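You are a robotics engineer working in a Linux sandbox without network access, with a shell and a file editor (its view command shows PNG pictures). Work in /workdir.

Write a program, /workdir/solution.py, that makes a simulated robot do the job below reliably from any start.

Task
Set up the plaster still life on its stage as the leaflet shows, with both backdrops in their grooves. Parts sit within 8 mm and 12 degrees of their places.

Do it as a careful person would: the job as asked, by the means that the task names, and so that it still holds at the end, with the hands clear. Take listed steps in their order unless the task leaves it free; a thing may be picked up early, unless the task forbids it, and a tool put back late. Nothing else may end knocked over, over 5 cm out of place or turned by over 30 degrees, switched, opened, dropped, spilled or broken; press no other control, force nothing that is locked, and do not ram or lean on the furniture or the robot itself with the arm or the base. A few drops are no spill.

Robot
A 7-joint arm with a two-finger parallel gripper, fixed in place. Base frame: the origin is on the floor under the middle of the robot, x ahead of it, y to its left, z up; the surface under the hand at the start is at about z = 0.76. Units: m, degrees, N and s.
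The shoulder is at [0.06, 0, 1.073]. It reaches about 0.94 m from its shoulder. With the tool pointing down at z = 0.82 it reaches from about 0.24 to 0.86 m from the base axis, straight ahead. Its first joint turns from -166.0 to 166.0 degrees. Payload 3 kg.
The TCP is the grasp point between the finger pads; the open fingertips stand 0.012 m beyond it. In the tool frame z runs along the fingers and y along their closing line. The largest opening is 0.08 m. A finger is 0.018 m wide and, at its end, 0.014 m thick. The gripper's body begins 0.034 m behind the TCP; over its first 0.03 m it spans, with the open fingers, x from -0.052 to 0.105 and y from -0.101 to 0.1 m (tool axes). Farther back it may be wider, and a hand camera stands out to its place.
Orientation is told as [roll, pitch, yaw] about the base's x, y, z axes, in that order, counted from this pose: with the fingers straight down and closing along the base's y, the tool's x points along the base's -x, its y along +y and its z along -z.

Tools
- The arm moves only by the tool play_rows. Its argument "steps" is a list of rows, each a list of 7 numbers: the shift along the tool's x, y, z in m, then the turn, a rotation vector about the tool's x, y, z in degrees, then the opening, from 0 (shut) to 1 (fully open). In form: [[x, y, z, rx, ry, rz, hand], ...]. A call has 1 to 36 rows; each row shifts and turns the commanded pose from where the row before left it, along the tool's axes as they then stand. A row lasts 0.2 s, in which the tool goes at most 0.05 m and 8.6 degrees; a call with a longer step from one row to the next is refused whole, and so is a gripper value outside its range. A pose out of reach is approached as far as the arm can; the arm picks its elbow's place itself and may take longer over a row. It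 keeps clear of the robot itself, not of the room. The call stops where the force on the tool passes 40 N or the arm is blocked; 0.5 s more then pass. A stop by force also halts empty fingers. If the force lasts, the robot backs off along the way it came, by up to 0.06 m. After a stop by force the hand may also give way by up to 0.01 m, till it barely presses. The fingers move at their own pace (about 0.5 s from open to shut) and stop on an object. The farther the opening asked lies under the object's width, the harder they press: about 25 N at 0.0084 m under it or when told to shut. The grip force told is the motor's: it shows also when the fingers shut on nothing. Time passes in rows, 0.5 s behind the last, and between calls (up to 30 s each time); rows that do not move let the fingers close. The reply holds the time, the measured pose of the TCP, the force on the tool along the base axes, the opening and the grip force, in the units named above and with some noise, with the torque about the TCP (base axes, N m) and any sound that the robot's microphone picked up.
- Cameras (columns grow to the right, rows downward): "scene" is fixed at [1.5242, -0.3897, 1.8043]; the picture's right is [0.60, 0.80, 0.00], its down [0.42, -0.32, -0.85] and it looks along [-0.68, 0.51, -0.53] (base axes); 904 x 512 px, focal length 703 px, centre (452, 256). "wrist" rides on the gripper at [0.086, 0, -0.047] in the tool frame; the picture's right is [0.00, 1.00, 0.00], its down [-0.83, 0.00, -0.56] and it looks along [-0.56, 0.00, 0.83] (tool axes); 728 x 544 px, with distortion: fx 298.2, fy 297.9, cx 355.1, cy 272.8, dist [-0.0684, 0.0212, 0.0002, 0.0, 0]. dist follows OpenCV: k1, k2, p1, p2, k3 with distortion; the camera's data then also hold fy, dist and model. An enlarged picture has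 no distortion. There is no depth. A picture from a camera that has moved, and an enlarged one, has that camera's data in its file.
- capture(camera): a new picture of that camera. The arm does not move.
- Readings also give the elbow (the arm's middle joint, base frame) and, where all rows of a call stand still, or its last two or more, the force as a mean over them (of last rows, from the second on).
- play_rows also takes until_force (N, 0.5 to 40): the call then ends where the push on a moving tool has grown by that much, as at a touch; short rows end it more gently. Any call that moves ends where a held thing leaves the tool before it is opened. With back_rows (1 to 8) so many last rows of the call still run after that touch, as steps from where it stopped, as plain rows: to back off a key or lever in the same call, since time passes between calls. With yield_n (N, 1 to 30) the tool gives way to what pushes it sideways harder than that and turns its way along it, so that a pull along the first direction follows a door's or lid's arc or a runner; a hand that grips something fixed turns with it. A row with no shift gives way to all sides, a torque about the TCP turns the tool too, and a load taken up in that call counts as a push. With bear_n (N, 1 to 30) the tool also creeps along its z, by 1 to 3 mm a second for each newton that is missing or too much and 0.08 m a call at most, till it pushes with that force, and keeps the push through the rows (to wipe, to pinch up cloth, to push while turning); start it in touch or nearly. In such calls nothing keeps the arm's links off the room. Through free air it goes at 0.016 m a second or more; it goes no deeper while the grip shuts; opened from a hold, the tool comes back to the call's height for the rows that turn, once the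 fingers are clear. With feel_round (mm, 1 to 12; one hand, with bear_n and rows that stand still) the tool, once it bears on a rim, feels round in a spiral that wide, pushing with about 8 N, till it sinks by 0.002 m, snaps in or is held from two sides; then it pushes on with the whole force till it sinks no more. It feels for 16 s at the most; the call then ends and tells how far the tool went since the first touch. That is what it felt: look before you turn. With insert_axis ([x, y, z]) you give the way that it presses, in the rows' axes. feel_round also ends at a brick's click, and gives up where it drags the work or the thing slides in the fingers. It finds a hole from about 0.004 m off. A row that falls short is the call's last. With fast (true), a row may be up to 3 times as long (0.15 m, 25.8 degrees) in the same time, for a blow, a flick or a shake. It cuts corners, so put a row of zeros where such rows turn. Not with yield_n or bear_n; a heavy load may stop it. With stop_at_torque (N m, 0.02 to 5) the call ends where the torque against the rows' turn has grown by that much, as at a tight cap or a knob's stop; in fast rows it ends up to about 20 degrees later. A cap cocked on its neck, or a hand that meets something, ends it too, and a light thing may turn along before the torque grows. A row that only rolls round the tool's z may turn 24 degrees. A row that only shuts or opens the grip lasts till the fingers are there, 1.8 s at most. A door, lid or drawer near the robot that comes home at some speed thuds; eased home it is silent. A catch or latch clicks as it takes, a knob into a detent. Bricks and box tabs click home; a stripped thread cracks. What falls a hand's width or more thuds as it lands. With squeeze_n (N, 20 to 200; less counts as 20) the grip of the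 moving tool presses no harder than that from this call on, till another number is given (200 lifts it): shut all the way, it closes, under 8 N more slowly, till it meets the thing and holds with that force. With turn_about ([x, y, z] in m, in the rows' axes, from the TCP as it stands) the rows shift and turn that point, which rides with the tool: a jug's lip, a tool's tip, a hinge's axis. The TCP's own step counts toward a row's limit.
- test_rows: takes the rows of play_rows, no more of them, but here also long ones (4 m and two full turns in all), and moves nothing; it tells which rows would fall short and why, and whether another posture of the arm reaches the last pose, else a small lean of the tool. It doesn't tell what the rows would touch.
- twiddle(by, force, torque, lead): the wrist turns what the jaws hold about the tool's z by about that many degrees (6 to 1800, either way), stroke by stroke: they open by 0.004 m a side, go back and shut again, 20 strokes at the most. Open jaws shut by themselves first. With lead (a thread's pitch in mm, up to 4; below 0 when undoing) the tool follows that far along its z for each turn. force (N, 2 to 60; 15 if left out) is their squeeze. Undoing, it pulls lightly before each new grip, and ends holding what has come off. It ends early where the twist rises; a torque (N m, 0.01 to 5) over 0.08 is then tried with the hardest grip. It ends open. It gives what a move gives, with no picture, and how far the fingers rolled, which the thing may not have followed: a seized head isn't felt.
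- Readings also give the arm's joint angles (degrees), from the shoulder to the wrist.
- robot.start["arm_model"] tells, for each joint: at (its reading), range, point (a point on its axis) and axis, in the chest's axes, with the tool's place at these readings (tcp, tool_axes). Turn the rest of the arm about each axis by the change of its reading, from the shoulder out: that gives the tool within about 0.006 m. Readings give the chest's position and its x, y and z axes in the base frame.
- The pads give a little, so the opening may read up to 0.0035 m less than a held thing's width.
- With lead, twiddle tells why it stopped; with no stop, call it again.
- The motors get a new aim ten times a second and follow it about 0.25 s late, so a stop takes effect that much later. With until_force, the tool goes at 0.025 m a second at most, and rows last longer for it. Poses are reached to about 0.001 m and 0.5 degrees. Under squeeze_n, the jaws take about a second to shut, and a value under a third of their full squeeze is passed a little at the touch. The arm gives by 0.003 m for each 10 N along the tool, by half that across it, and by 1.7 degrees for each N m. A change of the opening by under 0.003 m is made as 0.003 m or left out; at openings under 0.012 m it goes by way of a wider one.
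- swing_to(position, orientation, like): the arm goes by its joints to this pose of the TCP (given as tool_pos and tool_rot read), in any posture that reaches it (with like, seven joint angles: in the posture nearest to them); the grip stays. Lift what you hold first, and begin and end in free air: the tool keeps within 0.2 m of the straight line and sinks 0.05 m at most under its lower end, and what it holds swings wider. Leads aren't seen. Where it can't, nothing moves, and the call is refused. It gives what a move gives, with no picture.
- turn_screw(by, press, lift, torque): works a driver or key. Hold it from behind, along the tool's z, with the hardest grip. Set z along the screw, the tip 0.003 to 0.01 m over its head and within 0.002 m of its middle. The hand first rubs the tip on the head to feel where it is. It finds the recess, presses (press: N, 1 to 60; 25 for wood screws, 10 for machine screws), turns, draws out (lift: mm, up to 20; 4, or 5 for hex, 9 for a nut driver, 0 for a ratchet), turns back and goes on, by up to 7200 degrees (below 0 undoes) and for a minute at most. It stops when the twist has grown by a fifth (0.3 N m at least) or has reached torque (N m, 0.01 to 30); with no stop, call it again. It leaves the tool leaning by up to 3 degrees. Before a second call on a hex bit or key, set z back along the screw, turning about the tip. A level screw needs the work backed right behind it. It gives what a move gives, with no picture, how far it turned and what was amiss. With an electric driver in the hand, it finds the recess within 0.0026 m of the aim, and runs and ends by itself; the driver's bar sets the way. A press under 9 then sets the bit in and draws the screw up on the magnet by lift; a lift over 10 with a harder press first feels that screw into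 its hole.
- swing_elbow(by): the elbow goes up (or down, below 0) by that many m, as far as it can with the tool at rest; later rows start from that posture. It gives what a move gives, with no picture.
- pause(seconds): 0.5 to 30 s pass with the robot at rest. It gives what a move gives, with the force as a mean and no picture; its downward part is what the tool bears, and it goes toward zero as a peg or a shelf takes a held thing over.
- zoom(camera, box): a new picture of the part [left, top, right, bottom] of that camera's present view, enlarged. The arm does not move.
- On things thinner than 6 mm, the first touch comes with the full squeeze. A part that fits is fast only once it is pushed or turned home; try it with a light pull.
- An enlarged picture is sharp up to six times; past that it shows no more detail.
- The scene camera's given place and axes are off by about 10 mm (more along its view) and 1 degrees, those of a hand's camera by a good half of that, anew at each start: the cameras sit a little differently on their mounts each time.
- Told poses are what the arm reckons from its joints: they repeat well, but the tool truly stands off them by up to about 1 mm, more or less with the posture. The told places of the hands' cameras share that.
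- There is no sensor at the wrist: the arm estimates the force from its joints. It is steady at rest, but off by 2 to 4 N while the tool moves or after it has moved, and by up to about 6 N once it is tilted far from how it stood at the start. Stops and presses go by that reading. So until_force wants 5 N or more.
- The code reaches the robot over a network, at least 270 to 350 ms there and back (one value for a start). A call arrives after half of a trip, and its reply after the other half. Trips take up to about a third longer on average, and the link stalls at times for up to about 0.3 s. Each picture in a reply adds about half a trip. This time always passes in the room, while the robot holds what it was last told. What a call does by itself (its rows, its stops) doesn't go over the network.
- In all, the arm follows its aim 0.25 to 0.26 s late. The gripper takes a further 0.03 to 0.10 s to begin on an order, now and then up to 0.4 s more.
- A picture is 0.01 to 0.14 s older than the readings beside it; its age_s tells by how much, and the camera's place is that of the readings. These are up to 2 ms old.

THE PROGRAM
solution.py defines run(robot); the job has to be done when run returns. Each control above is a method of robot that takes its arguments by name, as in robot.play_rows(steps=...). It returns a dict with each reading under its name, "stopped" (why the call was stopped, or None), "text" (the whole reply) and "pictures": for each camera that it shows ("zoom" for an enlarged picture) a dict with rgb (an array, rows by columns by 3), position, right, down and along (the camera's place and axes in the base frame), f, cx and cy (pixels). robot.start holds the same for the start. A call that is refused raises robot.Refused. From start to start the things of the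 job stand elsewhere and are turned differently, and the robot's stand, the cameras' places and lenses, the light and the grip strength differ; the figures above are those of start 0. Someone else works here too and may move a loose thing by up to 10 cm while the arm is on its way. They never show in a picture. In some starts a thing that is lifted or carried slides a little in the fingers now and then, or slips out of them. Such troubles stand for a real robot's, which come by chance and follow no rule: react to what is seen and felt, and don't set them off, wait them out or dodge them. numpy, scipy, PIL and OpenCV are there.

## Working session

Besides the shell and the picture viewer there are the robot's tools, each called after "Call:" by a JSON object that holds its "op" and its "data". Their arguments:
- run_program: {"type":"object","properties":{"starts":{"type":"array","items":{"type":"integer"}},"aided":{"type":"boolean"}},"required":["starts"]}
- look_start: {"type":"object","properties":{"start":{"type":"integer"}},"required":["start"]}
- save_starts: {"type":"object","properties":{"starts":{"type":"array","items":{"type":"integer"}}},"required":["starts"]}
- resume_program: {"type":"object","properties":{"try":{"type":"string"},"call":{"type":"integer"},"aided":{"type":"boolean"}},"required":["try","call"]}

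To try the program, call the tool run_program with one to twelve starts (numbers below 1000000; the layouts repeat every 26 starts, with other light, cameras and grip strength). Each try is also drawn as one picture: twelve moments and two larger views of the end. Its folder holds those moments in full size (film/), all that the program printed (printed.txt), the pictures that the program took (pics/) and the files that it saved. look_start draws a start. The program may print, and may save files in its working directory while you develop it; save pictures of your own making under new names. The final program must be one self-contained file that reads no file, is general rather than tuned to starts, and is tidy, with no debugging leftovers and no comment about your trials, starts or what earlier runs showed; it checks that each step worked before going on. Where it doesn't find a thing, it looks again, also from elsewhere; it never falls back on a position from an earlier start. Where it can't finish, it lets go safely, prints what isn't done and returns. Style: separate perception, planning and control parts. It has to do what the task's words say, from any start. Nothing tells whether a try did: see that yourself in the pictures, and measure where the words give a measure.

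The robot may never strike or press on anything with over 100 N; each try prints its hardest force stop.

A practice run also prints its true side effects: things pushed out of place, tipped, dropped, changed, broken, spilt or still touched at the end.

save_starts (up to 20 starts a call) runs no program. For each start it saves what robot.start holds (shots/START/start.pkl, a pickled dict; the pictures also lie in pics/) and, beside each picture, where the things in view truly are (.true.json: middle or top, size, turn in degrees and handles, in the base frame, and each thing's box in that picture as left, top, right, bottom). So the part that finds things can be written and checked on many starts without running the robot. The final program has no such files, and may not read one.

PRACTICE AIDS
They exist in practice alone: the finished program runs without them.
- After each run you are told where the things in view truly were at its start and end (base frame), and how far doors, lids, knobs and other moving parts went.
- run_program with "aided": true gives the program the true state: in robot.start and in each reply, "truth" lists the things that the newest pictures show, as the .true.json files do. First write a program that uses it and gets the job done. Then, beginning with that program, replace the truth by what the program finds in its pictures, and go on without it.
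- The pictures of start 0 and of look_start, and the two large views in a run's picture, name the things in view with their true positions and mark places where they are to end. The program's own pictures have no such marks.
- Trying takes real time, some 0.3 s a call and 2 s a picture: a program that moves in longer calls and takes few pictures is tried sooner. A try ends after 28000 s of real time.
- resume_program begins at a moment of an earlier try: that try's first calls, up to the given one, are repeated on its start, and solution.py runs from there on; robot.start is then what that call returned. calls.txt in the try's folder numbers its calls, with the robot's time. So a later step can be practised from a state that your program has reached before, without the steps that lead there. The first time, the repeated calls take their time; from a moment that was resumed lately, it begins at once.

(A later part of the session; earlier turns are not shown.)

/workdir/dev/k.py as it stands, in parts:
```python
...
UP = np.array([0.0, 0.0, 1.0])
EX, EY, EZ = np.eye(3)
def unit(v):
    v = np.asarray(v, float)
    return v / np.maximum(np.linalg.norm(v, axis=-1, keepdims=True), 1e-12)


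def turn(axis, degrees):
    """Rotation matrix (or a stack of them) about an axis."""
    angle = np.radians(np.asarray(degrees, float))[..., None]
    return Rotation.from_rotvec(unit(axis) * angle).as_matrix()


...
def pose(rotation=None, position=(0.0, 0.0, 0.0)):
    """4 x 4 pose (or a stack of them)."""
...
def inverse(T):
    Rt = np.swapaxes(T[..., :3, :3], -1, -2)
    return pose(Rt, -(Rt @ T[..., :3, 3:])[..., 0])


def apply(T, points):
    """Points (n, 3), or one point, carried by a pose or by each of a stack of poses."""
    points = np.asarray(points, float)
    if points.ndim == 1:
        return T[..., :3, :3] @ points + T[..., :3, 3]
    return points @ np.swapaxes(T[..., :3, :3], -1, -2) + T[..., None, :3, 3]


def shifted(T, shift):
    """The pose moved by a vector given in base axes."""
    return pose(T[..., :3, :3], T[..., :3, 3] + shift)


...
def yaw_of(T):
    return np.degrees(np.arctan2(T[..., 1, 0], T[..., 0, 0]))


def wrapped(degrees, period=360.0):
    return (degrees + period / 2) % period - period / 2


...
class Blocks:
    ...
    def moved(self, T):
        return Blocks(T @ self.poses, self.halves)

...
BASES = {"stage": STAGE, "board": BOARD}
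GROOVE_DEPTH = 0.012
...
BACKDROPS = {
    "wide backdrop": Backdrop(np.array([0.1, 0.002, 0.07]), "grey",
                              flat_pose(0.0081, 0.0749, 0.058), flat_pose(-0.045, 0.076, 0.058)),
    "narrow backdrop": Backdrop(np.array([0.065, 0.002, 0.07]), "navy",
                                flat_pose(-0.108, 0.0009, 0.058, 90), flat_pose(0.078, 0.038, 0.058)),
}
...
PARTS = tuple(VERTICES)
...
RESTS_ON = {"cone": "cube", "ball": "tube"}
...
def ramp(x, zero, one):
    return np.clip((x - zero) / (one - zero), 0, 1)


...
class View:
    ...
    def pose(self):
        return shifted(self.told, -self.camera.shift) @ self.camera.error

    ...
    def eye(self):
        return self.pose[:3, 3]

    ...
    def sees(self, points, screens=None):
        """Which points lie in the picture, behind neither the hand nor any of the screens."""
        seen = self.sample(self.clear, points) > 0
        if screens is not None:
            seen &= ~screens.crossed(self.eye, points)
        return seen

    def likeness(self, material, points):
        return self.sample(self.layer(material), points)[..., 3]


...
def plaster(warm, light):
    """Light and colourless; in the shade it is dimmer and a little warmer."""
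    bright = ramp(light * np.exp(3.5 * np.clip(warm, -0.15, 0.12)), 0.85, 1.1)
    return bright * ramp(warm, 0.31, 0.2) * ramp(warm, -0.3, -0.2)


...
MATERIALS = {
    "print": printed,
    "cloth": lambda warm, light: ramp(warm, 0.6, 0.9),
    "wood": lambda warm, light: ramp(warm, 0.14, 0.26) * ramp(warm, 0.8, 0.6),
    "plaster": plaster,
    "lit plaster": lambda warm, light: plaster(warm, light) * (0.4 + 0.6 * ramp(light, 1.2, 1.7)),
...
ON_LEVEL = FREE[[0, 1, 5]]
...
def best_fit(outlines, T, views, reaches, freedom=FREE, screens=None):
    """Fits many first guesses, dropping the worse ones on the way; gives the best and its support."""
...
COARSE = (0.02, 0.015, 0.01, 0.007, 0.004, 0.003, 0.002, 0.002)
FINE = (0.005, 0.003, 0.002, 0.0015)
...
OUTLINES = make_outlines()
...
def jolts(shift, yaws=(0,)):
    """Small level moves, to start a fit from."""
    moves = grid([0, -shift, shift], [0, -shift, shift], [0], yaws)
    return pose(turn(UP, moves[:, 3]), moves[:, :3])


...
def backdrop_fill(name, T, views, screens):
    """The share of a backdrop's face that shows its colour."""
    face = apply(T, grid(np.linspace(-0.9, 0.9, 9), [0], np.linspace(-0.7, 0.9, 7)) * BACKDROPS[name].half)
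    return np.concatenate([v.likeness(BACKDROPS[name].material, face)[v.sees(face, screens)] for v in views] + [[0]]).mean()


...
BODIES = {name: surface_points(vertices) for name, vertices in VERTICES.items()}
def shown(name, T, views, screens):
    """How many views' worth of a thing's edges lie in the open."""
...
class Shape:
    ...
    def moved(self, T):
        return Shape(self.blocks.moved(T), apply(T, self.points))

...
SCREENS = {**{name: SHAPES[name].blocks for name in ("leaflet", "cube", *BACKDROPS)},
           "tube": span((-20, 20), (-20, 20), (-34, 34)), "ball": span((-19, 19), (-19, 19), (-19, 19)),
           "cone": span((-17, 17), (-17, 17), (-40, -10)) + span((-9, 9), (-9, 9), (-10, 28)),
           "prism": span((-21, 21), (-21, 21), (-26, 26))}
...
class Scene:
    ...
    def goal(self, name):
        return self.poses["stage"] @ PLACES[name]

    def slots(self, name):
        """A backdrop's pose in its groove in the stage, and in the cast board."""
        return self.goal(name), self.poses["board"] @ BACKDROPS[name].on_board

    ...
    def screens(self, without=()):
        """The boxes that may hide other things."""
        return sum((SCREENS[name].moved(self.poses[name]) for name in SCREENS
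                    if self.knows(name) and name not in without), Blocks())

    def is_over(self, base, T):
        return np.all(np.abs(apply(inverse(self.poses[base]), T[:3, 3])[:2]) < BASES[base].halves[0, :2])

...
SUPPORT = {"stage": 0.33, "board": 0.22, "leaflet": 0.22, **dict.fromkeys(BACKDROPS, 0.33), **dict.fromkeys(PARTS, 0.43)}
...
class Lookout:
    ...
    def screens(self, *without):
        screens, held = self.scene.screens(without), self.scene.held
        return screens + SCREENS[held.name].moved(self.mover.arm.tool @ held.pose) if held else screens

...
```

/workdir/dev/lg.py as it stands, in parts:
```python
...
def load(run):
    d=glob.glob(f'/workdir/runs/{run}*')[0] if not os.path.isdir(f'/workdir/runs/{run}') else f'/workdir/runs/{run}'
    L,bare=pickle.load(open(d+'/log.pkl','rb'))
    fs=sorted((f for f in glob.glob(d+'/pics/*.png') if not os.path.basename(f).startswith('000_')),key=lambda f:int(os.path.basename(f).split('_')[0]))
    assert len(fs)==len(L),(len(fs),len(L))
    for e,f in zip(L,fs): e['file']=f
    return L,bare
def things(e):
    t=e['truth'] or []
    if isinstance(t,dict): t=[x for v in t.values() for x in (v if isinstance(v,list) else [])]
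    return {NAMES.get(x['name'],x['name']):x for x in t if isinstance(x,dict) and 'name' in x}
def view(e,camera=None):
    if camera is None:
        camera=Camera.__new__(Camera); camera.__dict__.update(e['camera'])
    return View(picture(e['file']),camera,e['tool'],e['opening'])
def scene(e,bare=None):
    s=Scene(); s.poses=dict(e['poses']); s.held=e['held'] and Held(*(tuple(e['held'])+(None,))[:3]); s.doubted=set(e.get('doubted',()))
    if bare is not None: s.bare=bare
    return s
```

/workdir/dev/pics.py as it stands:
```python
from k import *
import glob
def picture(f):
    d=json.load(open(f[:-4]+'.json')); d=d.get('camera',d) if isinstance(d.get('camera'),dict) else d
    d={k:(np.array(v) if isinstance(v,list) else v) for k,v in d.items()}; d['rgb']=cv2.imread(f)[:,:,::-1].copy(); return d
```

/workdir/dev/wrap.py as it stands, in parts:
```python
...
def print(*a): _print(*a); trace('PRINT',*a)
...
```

View /workdir/dev/s.png

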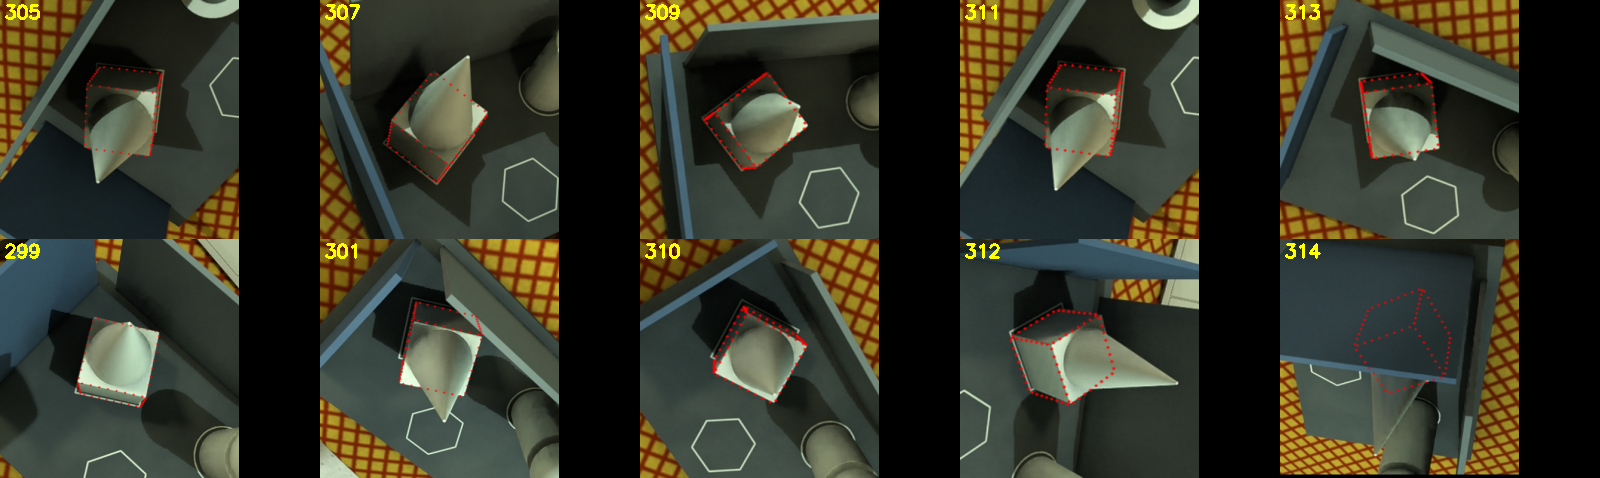

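```bash
cd /workdir/dev; cat > bench.py <<'E'
from lg import *
def sets(pattern,limit=10**9):
    """yields (run, callers, entries, bare)"""
    for d in sorted(glob.glob(f'/workdir/runs/{pattern}*')):
        run=os.path.basename(d)
        try: L,b=load(run)
        except Exception as x: print(run,x); continue
        G=[]
        for e in L:
            if e['call']>limit: break
            w=[f for f in e['who'] if f not in('close','wide','call')]
            key=(tuple(w),tuple(sorted(e['poses'])),tuple(np.concatenate([T[:3,3] for T in e['poses'].values()] or [[0]]).round(6)))
            lim=4 if w[1] in('hunt_part','examine_board','views_round') else 3 if w[1]=='inspect' else 2
            if G and G[-1][0]==key and w[0]=='views_of' and len(G[-1][1])<lim: G[-1][1].append(e)
            else: G.append((key,[e]))
        for key,es in G: yield run,key[0],es,b
def views(es):
    vs=[view(es[0])]; return vs+[view(e,vs[0].camera) for e in es[1:]]
def truths(es):
    th={}
    for e in es: th.update(things(e))
    return th
def true_scene(es,bare):
    s=scene(es[0],bare)
    for n in PARTS: s.poses.pop(n,None)
    return s
E
cat > b_seat.py <<'E'
from bench import *
import sys
def fits(name,slot,views,screens):
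    half=BACKDROPS[name].half
    cock=np.degrees(GROOVE_DEPTH/(2*half[0]))
    seats=[np.eye(4)]+[pose(turn(EY,s*cock),(s*0.002,0,GROOVE_DEPTH/2)) for s in(1,-1)]+[pose(None,GROOVE_DEPTH*UP)]
    leans=pose(turn(EX,[-2,0,2]),[[0,.002,0],[0,0,0],[0,-.002,0]])
    free=np.vstack([ON_LEVEL,np.append(np.zeros(3),slot[:3,0])])
    return [best_fit(OUTLINES[name],slot@s@leans,views,(0.007,)+FINE+(0.0015,),free,screens) for s in seats]
for pat in sys.argv[1:]:
  for run,who,es,b in sets(pat,420):
    if who[0]!='views_of' or 'board' not in es[0]['poses']: continue
    s=scene(es[0],b); s.doubted=set(); th=truths(es); vs=None
    for n in BACKDROPS:
        if n not in th or n not in s.poses: continue
        c=np.array(th[n]['centre'])
        for slot in s.slots(n):
            if np.linalg.norm(c-slot[:3,3])<0.015:
                vs=vs or views(es); sc=s.screens([n]); sh=shown(n,slot,vs,sc)
                if sh<1.3: continue
                f=fits(n,slot,vs,sc); sup=np.array([x[1] for x in f]); loc=inverse(slot)@f[0][0]
                facing=[round(float(unit(v.eye-slot[:3,3])@slot[:3,1]),1) for v in vs]
                print(run[2:3]+'_'+run[9:],es[-1]['call'],n[0],who[1][:8],'dz',round((c-slot[:3,3])[2]*1e3),'t',th[n]['tilt'],'sh %.1f'%sh,'sup %.2f'%sup[0],(sup[1:]/sup[0]).round(2),(loc[:2,3]*1e3).round(0),'fill %.2f'%backdrop_fill(n,f[0][0],vs,sc),facing)
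E
python b_seat.py 013 014_start0 014_start3 > seat.txt; wc -l seat.txt; python - <<'E'
import re,numpy as np
R=[]
for l in open('/workdir/dev/seat.txt'):
    m=re.search(r'dz (-?\d+) .* sup ([\d.]+) \[(.*?)\] \[(.*?)\] fill ([\d.]+)',l)
    if not m: continue
    r=max(map(float,m[3].split())); a=[float(x) for x in m[4].split()]
    R.append((int(m[1]),float(m[2]),r,abs(a[0]),abs(a[1]),float(m[5])))
    if int(m[1])>1 or r>1.05 or float(m[2])<.36 or float(m[5])<.7 or abs(a[0])>3: print(l.strip())
R=np.array(R); print(np.percentile(R,[1,10,50,90,99],axis=0).round(2))
E
```

```text
208 seat.txt
3_0 178 n examine_ dz 0 t 1 sh 1.6 sup 0.61 [0.86 0.87 1.39] [-1.  2.] fill 0.99 [-0.7, 0.0]
3_0 188 n examine_ dz 0 t 1 sh 1.5 sup 0.59 [0.8  0.87 1.14] [-1.  1.] fill 0.97 [-0.6, 0.1]
3_0 200 n examine_ dz 0 t 1 sh 1.5 sup 0.55 [0.84 0.84 1.24] [-1.  1.] fill 0.98 [-0.6, 0.1]
3_21 140 n hunt_par dz 0 t 1 sh 1.3 sup 0.44 [0.79 0.76 1.11] [1. 3.] fill 0.98 [-0.5, -0.5, -0.1, -0.2]
3_3 261 w hunt_par dz 0 t 2 sh 1.4 sup 0.49 [1.03 0.99 1.18] [-1. -0.] fill 0.99 [-0.6, -0.5, -0.0, -0.2]
3_5 146 w examine_ dz 0 t 2 sh 1.3 sup 0.38 [0.9  1.05 1.17] [-0.  3.] fill 0.98 [0.2, -0.4]
3_5 146 n examine_ dz 0 t 0 sh 1.5 sup 0.58 [0.76 0.73 1.06] [1. 1.] fill 0.99 [-0.1, -0.7]
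3_6 158 n hunt_par dz 0 t 2 sh 1.3 sup 0.52 [1.11 1.23 1.35] [-2.  4.] fill 0.96 [-0.7, -0.6, -0.2, -0.4]
3_6 200 n hunt_par dz 0 t 2 sh 2.0 sup 0.53 [0.8  0.88 1.13] [-1.  2.] fill 0.99 [-0.5, -0.5, -0.0, -0.1]
3_6 208 n hunt_par dz 0 t 2 sh 1.4 sup 0.45 [1.06 1.11 1.19] [-1. -1.] fill 0.99 [0.0, -0.2, 0.2, 0.3]
3_6 224 n examine_ dz 0 t 2 sh 1.5 sup 0.65 [0.85 0.9  1.09] [-2.  2.] fill 0.99 [-0.0, 0.4]
3_6 298 n hunt_par dz 0 t 2 sh 1.4 sup 0.46 [0.96 1.01 1.1 ] [-0.  3.] fill 0.98 [-0.2, -0.4, -0.0, 0.0]
3_6 326 n hunt_par dz 0 t 2 sh 1.6 sup 0.45 [1.17 1.02 1.28] [-1.  4.] fill 0.96 [-0.2, -0.4, -0.0, 0.0]
3_7 107 n hunt_par dz 0 t 2 sh 1.7 sup 0.34 [1.12 1.23 1.53] [ 1. -6.] fill 0.99 [0.3, 0.6, 0.8, 0.5]
3_7 199 n hunt_par dz 0 t 2 sh 2.0 sup 0.38 [0.95 0.95 1.48] [ 1. -4.] fill 0.99 [0.2, 0.6, 0.8, 0.5]
3_7 215 w hunt_par dz 0 t 2 sh 1.6 sup 0.44 [0.88 0.95 1.17] [0. 1.] fill 0.97 [-0.4, -0.4, 0.1, -0.0]
3_7 224 n hunt_par dz 0 t 2 sh 2.2 sup 0.42 [0.69 0.75 1.29] [-0. -4.] fill 0.99 [-0.0, 0.5, 0.6, 0.3]
4_0 108 w examine dz 0 t 1 sh 2.0 sup 0.48 [0.91 0.89 0.92] [-5.  4.] fill 0.99 [-0.7, -0.5]
4_0 172 w examine dz 0 t 3 sh 1.4 sup 0.52 [0.96 0.89 0.82] [-5. -2.] fill 0.99 [-0.4, -0.3]
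4_0 210 n examine dz 0 t 3 sh 1.4 sup 0.56 [0.86 0.87 1.2 ] [-1.  3.] fill 0.96 [-0.7, 0.1]
4_0 220 n examine dz 0 t 3 sh 1.3 sup 0.67 [0.77 0.89 1.1 ] [-0.  4.] fill 0.99 [-0.7, -0.1]
4_0 249 w examine dz 0 t 3 sh 1.4 sup 0.40 [0.99 0.98 1.23] [3. 1.] fill 0.88 [-0.0, -0.6]
4_0 319 n views_ro dz 0 t 3 sh 2.8 sup 0.53 [0.73 0.77 1.1 ] [-0.  5.] fill 0.99 [-0.1, -0.6, -0.4]
4_0 337 n views_ro dz 0 t 3 sh 1.3 sup 0.43 [0.85 0.98 1.29] [1. 3.] fill 0.90 [0.5, -0.0, 0.1]
4_0 373 n views_ro dz 0 t 3 sh 1.5 sup 0.48 [1.07 0.87 1.52] [1. 5.] fill 0.99 [-0.4, -0.7, -0.1]
4_0 406 w views_ro dz 0 t 3 sh 3.0 sup 0.33 [0.93 1.12 1.25] [-1. -2.] fill 0.80 [-0.1, -0.1, 0.3]
4_3 270 n examine dz 0 t 3 sh 1.3 sup 0.50 [0.69 0.72 1.19] [0. 6.] fill 0.99 [-0.5, -0.8]
4_3 325 n examine dz 0 t 3 sh 1.4 sup 0.51 [0.59 0.68 1.1 ] [-0.  6.] fill 0.99 [-0.8, -0.5]
4_3 377 n views_ro dz 0 t 3 sh 1.4 sup 0.50 [1.01 0.94 1.08] [0. 4.] fill 0.98 [-0.6, -0.1, -0.4]
4_3 395 n views_ro dz 0 t 3 sh 2.4 sup 0.52 [0.66 0.63 1.12] [0. 4.] fill 0.99 [0.8, 0.0, 0.5]
4_3 401 n views_ro dz 0 t 3 sh 1.6 sup 0.40 [0.69 0.75 1.29] [-2. -0.] fill 0.90 [0.7, 0.7, 0.2]
[[0.   0.38 0.62 0.   0.   0.77]
 [0.   0.44 0.74 0.   0.   0.91]
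 [0.   0.53 0.86 1.   2.   0.98]
 [0.   0.64 1.11 2.   4.   0.99]
 [0.   0.73 1.47 3.   6.   0.99]]
```

```bash
cd /workdir/dev; sed -i "s/sc=s.screens(\[n\]); sh=shown(n,slot,vs,sc)/sc=s.screens([n]); sh=shown(n,slot,vs,sc); sc=sc+STAGE.moved(s.poses['stage'])+BOARD.moved(s.poses['board'])/" b_seat.py
cat > s_seat.py <<'E'
import re,numpy as np
R=[]
for l in open('/workdir/dev/seat.txt'):
    m=re.search(r'dz (-?\d+) .* sup ([\d.]+) \[(.*?)\] \[(.*?)\] fill ([\d.]+)',l)
    if not m: continue
    r=list(map(float,m[3].split())); a=[float(x) for x in m[4].split()]
    R.append((int(m[1]),float(m[2]),max(r[:2]),r[2],abs(a[0]),abs(a[1]),float(m[5])))
    if int(m[1])>1 or max(r)>1.05 or float(m[2])<.36 or float(m[5])<.7 or abs(a[0])>3: print(l.strip())
R=np.array(R); print(np.percentile(R,[1,10,50,90,99],axis=0).round(2))
E
python b_seat.py 013 014_start0 014_start3 > seat.txt; python s_seat.py
```

```text
3_0 178 n examine_ dz 0 t 1 sh 1.6 sup 0.79 [0.75 0.79 1.07] [-1.  2.] fill 0.99 [-0.7, 0.0]
3_7 107 n hunt_par dz 0 t 2 sh 1.7 sup 0.47 [0.83 0.74 1.09] [ 1. -2.] fill 0.98 [0.3, 0.6, 0.8, 0.5]
4_0 108 w examine dz 0 t 1 sh 2.0 sup 0.64 [0.72 0.7  0.68] [-5.  2.] fill 0.99 [-0.7, -0.5]
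4_0 373 n views_ro dz 0 t 3 sh 1.5 sup 0.64 [0.81 0.76 1.13] [0. 3.] fill 0.98 [-0.4, -0.7, -0.1]
4_0 406 w views_ro dz 0 t 3 sh 3.0 sup 0.33 [1.21 1.14 1.27] [-2. -4.] fill 0.84 [-0.1, -0.1, 0.3]
[[0.   0.43 0.4  0.49 0.   0.   0.77]
 [0.   0.56 0.47 0.56 0.   0.   0.92]
 [0.   0.67 0.66 0.68 1.   2.   0.98]
 [0.   0.77 0.83 0.92 1.3  4.   0.99]
 [0.   0.81 0.95 1.09 2.   5.93 1.  ]]
```

```bash
cd /workdir/dev; cat > b_st.py <<'E'
from bench import *
import sys,k,copy
k.MATERIALS['dim']=lambda warm,light: np.maximum(plaster(warm,light),0.7*ramp(warm,0.4,0.28)*ramp(warm,-0.3,-0.2)*ramp(light,0.3,0.5))
DIM={}
for n in PARTS:
    o=copy.copy(OUTLINES[n][0]); o.material='dim'; DIM[n]=[o]
def f(n,T,vs,sc,O):
    T,e=best_fit(O[n],shifted(T,jolts(0.006)[:,:3,3]),vs,COARSE[3:]+(0.0015,),ON_LEVEL,sc)
    body=apply(T,BODIES[n])
    fill=np.concatenate([v.likeness("plaster", body)[v.sees(body, sc)] for v in vs] + [[0.0]]).mean()
    return T,e,fill
R=[]
for pat in sys.argv[1:]:
  for run,who,es,b in sets(pat,450):
    if who[0]!='views_of' or 'board' not in es[0]['poses']: continue
    s=scene(es[0],b); s.doubted=set(); th=truths(es); vs=None
    if not all(n in s.poses and s.is_over('stage',s.poses[n]) for n in BACKDROPS): continue
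    for n in PARTS:
        g=s.goal(n); there=n in th and np.linalg.norm(np.array(th[n]['centre'])-g[:3,3])<0.01
        if not there and n in s.poses and s.is_over('stage',s.poses[n]): continue
        if n in RESTS_ON and not there and not (RESTS_ON[n] in s.poses and s.is_over('stage',s.poses[RESTS_ON[n]])): continue
        vs=vs or views(es); sc=s.screens([n]); sh=shown(n,g,vs,sc)
        if sh<1.2: continue
        out=[]
        for O in (OUTLINES,DIM):
            T,e,fill=f(n,g,vs,sc,O)
            err=np.linalg.norm(T[:2,3]-th[n]['centre'][:2])*1e3 if there else -1
            ey=abs(wrapped(yaw_of(T)-th[n]['yaw'],90 if n=='cube' else 60)) if there and n in('cube','prism') else 0
            out+=[e,fill,err,ey]
        R.append((run,es[-1]['call'],n,there,sh,out))
pickle.dump(R,open('st.pkl','wb'))
for n in PARTS:
  for there in (True,False):
    a=np.array([r[5] for r in R if r[2]==n and r[3]==there])
    if len(a): print(n,there,len(a)); print(np.percentile(a,[0,10,50,90,100],axis=0).round(2))
E
time python b_st.py 012 013 014_start0 014_start3
```

```text
cube True 83
[[0.21 0.38 0.07 0.01 0.29 0.38 0.05 0.02]
 [0.32 0.53 0.27 0.07 0.45 0.54 0.3  0.08]
 [0.5  0.84 0.74 0.34 0.57 0.84 0.74 0.31]
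 [0.65 0.94 1.39 0.8  0.67 0.94 1.36 0.65]
 [0.77 1.   2.6  3.11 0.73 1.   2.6  1.31]]
cube False 2
[[ 0.1   0.08 -1.    0.    0.18  0.05 -1.    0.  ]
 [ 0.11  0.08 -1.    0.    0.18  0.05 -1.    0.  ]
 [ 0.15  0.08 -1.    0.    0.19  0.07 -1.    0.  ]
 [ 0.19  0.08 -1.    0.    0.21  0.08 -1.    0.  ]
 [ 0.2   0.09 -1.    0.    0.21  0.09 -1.    0.  ]]
tube True 47
[[0.31 0.6  0.05 0.   0.43 0.6  0.04 0.  ]
 [0.59 0.65 0.14 0.   0.6  0.65 0.15 0.  ]
 [0.7  0.77 0.53 0.   0.71 0.77 0.53 0.  ]
 [0.77 0.89 1.08 0.   0.74 0.89 1.08 0.  ]
 [0.83 0.99 4.13 0.   0.78 0.99 4.12 0.  ]]
tube False 33
[[ 0.1   0.03 -1.    0.    0.12  0.03 -1.    0.  ]
 [ 0.12  0.04 -1.    0.    0.15  0.04 -1.    0.  ]
 [ 0.15  0.08 -1.    0.    0.17  0.08 -1.    0.  ]
 [ 0.18  0.13 -1.    0.    0.19  0.15 -1.    0.  ]
 [ 0.2   0.4  -1.    0.    0.27  0.39 -1.    0.  ]]
cone True 38
[[0.35 0.59 0.31 0.   0.36 0.59 0.13 0.  ]
 [0.37 0.77 0.42 0.   0.4  0.75 0.42 0.  ]
 [0.44 0.9  1.06 0.   0.45 0.9  1.01 0.  ]
 [0.53 0.99 2.13 0.   0.52 0.99 2.01 0.  ]
 [0.55 1.   6.42 0.   0.54 1.   3.35 0.  ]]
cone False 42
[[ 0.02  0.01 -1.    0.    0.05  0.   -1.    0.  ]
 [ 0.12  0.67 -1.    0.    0.14  0.64 -1.    0.  ]
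 [ 0.19  0.84 -1.    0.    0.19  0.84 -1.    0.  ]
 [ 0.25  0.98 -1.    0.    0.24  0.98 -1.    0.  ]
 [ 0.26  0.99 -1.    0.    0.26  0.98 -1.    0.  ]]
ball True 16
[[0.49 0.92 0.4  0.   0.54 0.92 0.34 0.  ]
 [0.64 0.93 0.72 0.   0.58 0.94 0.71 0.  ]
 [0.7  0.99 0.99 0.   0.66 0.99 0.98 0.  ]
 [0.73 1.   1.55 0.   0.69 1.   1.52 0.  ]
 [0.74 1.   2.23 0.   0.69 1.   2.18 0.  ]]
ball False 33
[[ 0.16  0.35 -1.    0.    0.18  0.35 -1.    0.  ]
 [ 0.18  0.39 -1.    0.    0.19  0.39 -1.    0.  ]
 [ 0.21  0.49 -1.    0.    0.22  0.46 -1.    0.  ]
 [ 0.25  0.56 -1.    0.    0.25  0.55 -1.    0.  ]
 [ 0.3   0.78 -1.    0.    0.29  0.78 -1.    0.  ]]
prism False 107
[[ 0.08  0.04 -1.    0.    0.1   0.04 -1.    0.  ]
 [ 0.11  0.05 -1.    0.    0.16  0.05 -1.    0.  ]
 [ 0.15  0.08 -1.    0.    0.19  0.08 -1.    0.  ]
 [ 0.19  0.19 -1.    0.    0.24  0.19 -1.    0.  ]
 [ 0.28  0.99 -1.    0.    0.36  0.96 -1.    0.  ]]
real	1m27.378s
user	1m25.383s
sys	0m2.043s
```

```bash
cd /workdir/dev; cat > b_base.py <<'E'
from bench import *
import sys
R=[]
for pat in sys.argv[1:]:
  for run,who,es,b in sets(pat,400):
    if 'board' not in es[0]['poses'] or 'calibrate' in who: continue
    s=scene(es[0],b); s.doubted=set(); th=truths(es); vs=None
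    for n in BASES:
        if n not in th or th[n]['tilt']>0: continue
        c=np.array(th[n]['centre']); T=s.poses[n]
        if np.linalg.norm((c-T[:3,3])[:2])>0.012: continue
        vs=vs or views(es); sc=s.screens([n])
        if s.held: sc=sc+SCREENS[s.held.name].moved(es[0]['tool']@s.held.pose)
        sh=shown(n,T,vs,sc)
        if sh<(0.9 if len(vs)>1 else 0.3): continue
        T0=T.copy(); T0[:2,3]=c[:2]
        F,sup=best_fit(OUTLINES[n], T0 @ jolts(0.005), vs, COARSE[3:] + (0.001,), ON_LEVEL, sc)
        err=np.linalg.norm((c-F[:3,3])[:2])*1e3
        R.append((n,len(vs)>1,sh/len(vs),sup,err))
        if err>3 or sup<SUPPORT[n]*1.3: print(run,es[-1]['call'],n,who[:2],len(vs),'sh %.1f sup %.2f err %.1f'%(sh,sup,err))
for n in BASES:
  for m in (0,1):
    a=np.array([r[2:] for r in R if r[0]==n and r[1]==m]); print(n,m,len(a)); print(np.percentile(a,[0,10,50,90,99],axis=0).round(2).T)
E
time python b_base.py 013 014
```

```text
013_start0 155 board ('check_stage', 'carry_to') 1 sh 0.4 sup 0.45 err 3.1
013_start1 53 board ('views_of', 'search_stage') 2 sh 0.9 sup 0.60 err 3.1
013_start1 213 board ('check_held', 'carry_to') 1 sh 0.3 sup 0.48 err 6.4
013_start11 37 stage ('check_stage', 'carry_to') 1 sh 0.6 sup 0.85 err 3.2
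013_start11 39 stage ('check_stage', 'carry_to') 1 sh 0.5 sup 0.83 err 3.2
013_start11 234 stage ('overviews', 'search_stage') 1 sh 0.7 sup 0.33 err 2.6
013_start11 275 stage ('views_of', 'search_stage') 2 sh 1.3 sup 0.37 err 1.2
013_start11 279 stage ('overviews', 'search_stage') 1 sh 0.7 sup 0.35 err 3.7
013_start11 281 stage ('overviews', 'search_stage') 1 sh 0.6 sup 0.32 err 1.8
013_start11 313 stage ('views_of', 'search_stage') 2 sh 1.2 sup 0.37 err 1.2
013_start11 317 stage ('overviews', 'search_stage') 1 sh 0.7 sup 0.34 err 2.8
013_start11 355 stage ('views_of', 'search_stage') 2 sh 1.2 sup 0.38 err 1.0
013_start11 359 stage ('overviews', 'search_stage') 1 sh 0.7 sup 0.34 err 4.0
013_start3 108 stage ('views_of', 'hunt_part') 4 sh 0.9 sup 0.39 err 1.4
013_start5 223 board ('check_part', 'set_part') 1 sh 0.5 sup 0.53 err 5.4
013_start7 171 stage ('views_of', 'hunt_part') 4 sh 1.2 sup 0.41 err 1.3
014_start0 325 stage ('views_of', 'views_round') 3 sh 0.9 sup 0.50 err 4.4
014_start0 337 stage ('views_of', 'views_round') 3 sh 0.9 sup 0.49 err 3.1
014_start14 28 board ('views_of', 'examine') 2 sh 1.2 sup 0.39 err 9.1
014_start14 95 stage ('overviews', 'search_base') 1 sh 0.9 sup 0.61 err 3.1
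014_start14 159 stage ('overviews', 'search_base') 1 sh 0.9 sup 0.62 err 3.1
014_start3 347 stage ('views_of', 'views_round') 3 sh 0.9 sup 0.39 err 0.2
014_start3 359 stage ('views_of', 'views_round') 3 sh 1.0 sup 0.43 err 0.3
014_start3 389 stage ('views_of', 'views_round') 3 sh 1.0 sup 0.38 err 0.4
014_start3 395 stage ('views_of', 'views_round') 3 sh 1.1 sup 0.41 err 0.2
stage 0 201
[[0.3  0.38 0.54 0.79 0.93]
 [0.32 0.52 0.72 0.85 0.9 ]
 [0.08 0.38 0.98 2.14 3.22]]
stage 1 156
[[0.23 0.32 0.6  0.86 1.  ]
 [0.37 0.51 0.66 0.76 0.78]
 [0.08 0.37 0.93 1.58 3.03]]
board 0 32
[[0.32 0.33 0.39 0.59 0.78]
 [0.39 0.48 0.59 0.78 0.8 ]
 [0.36 0.51 0.74 2.51 6.07]]
board 1 128
[[0.32 0.47 0.67 0.94 0.97]
 [0.37 0.44 0.56 0.67 0.78]
 [0.16 0.47 0.91 1.94 3.04]]
real	2m17.423s
user	2m7.180s
sys	0m10.052s
```

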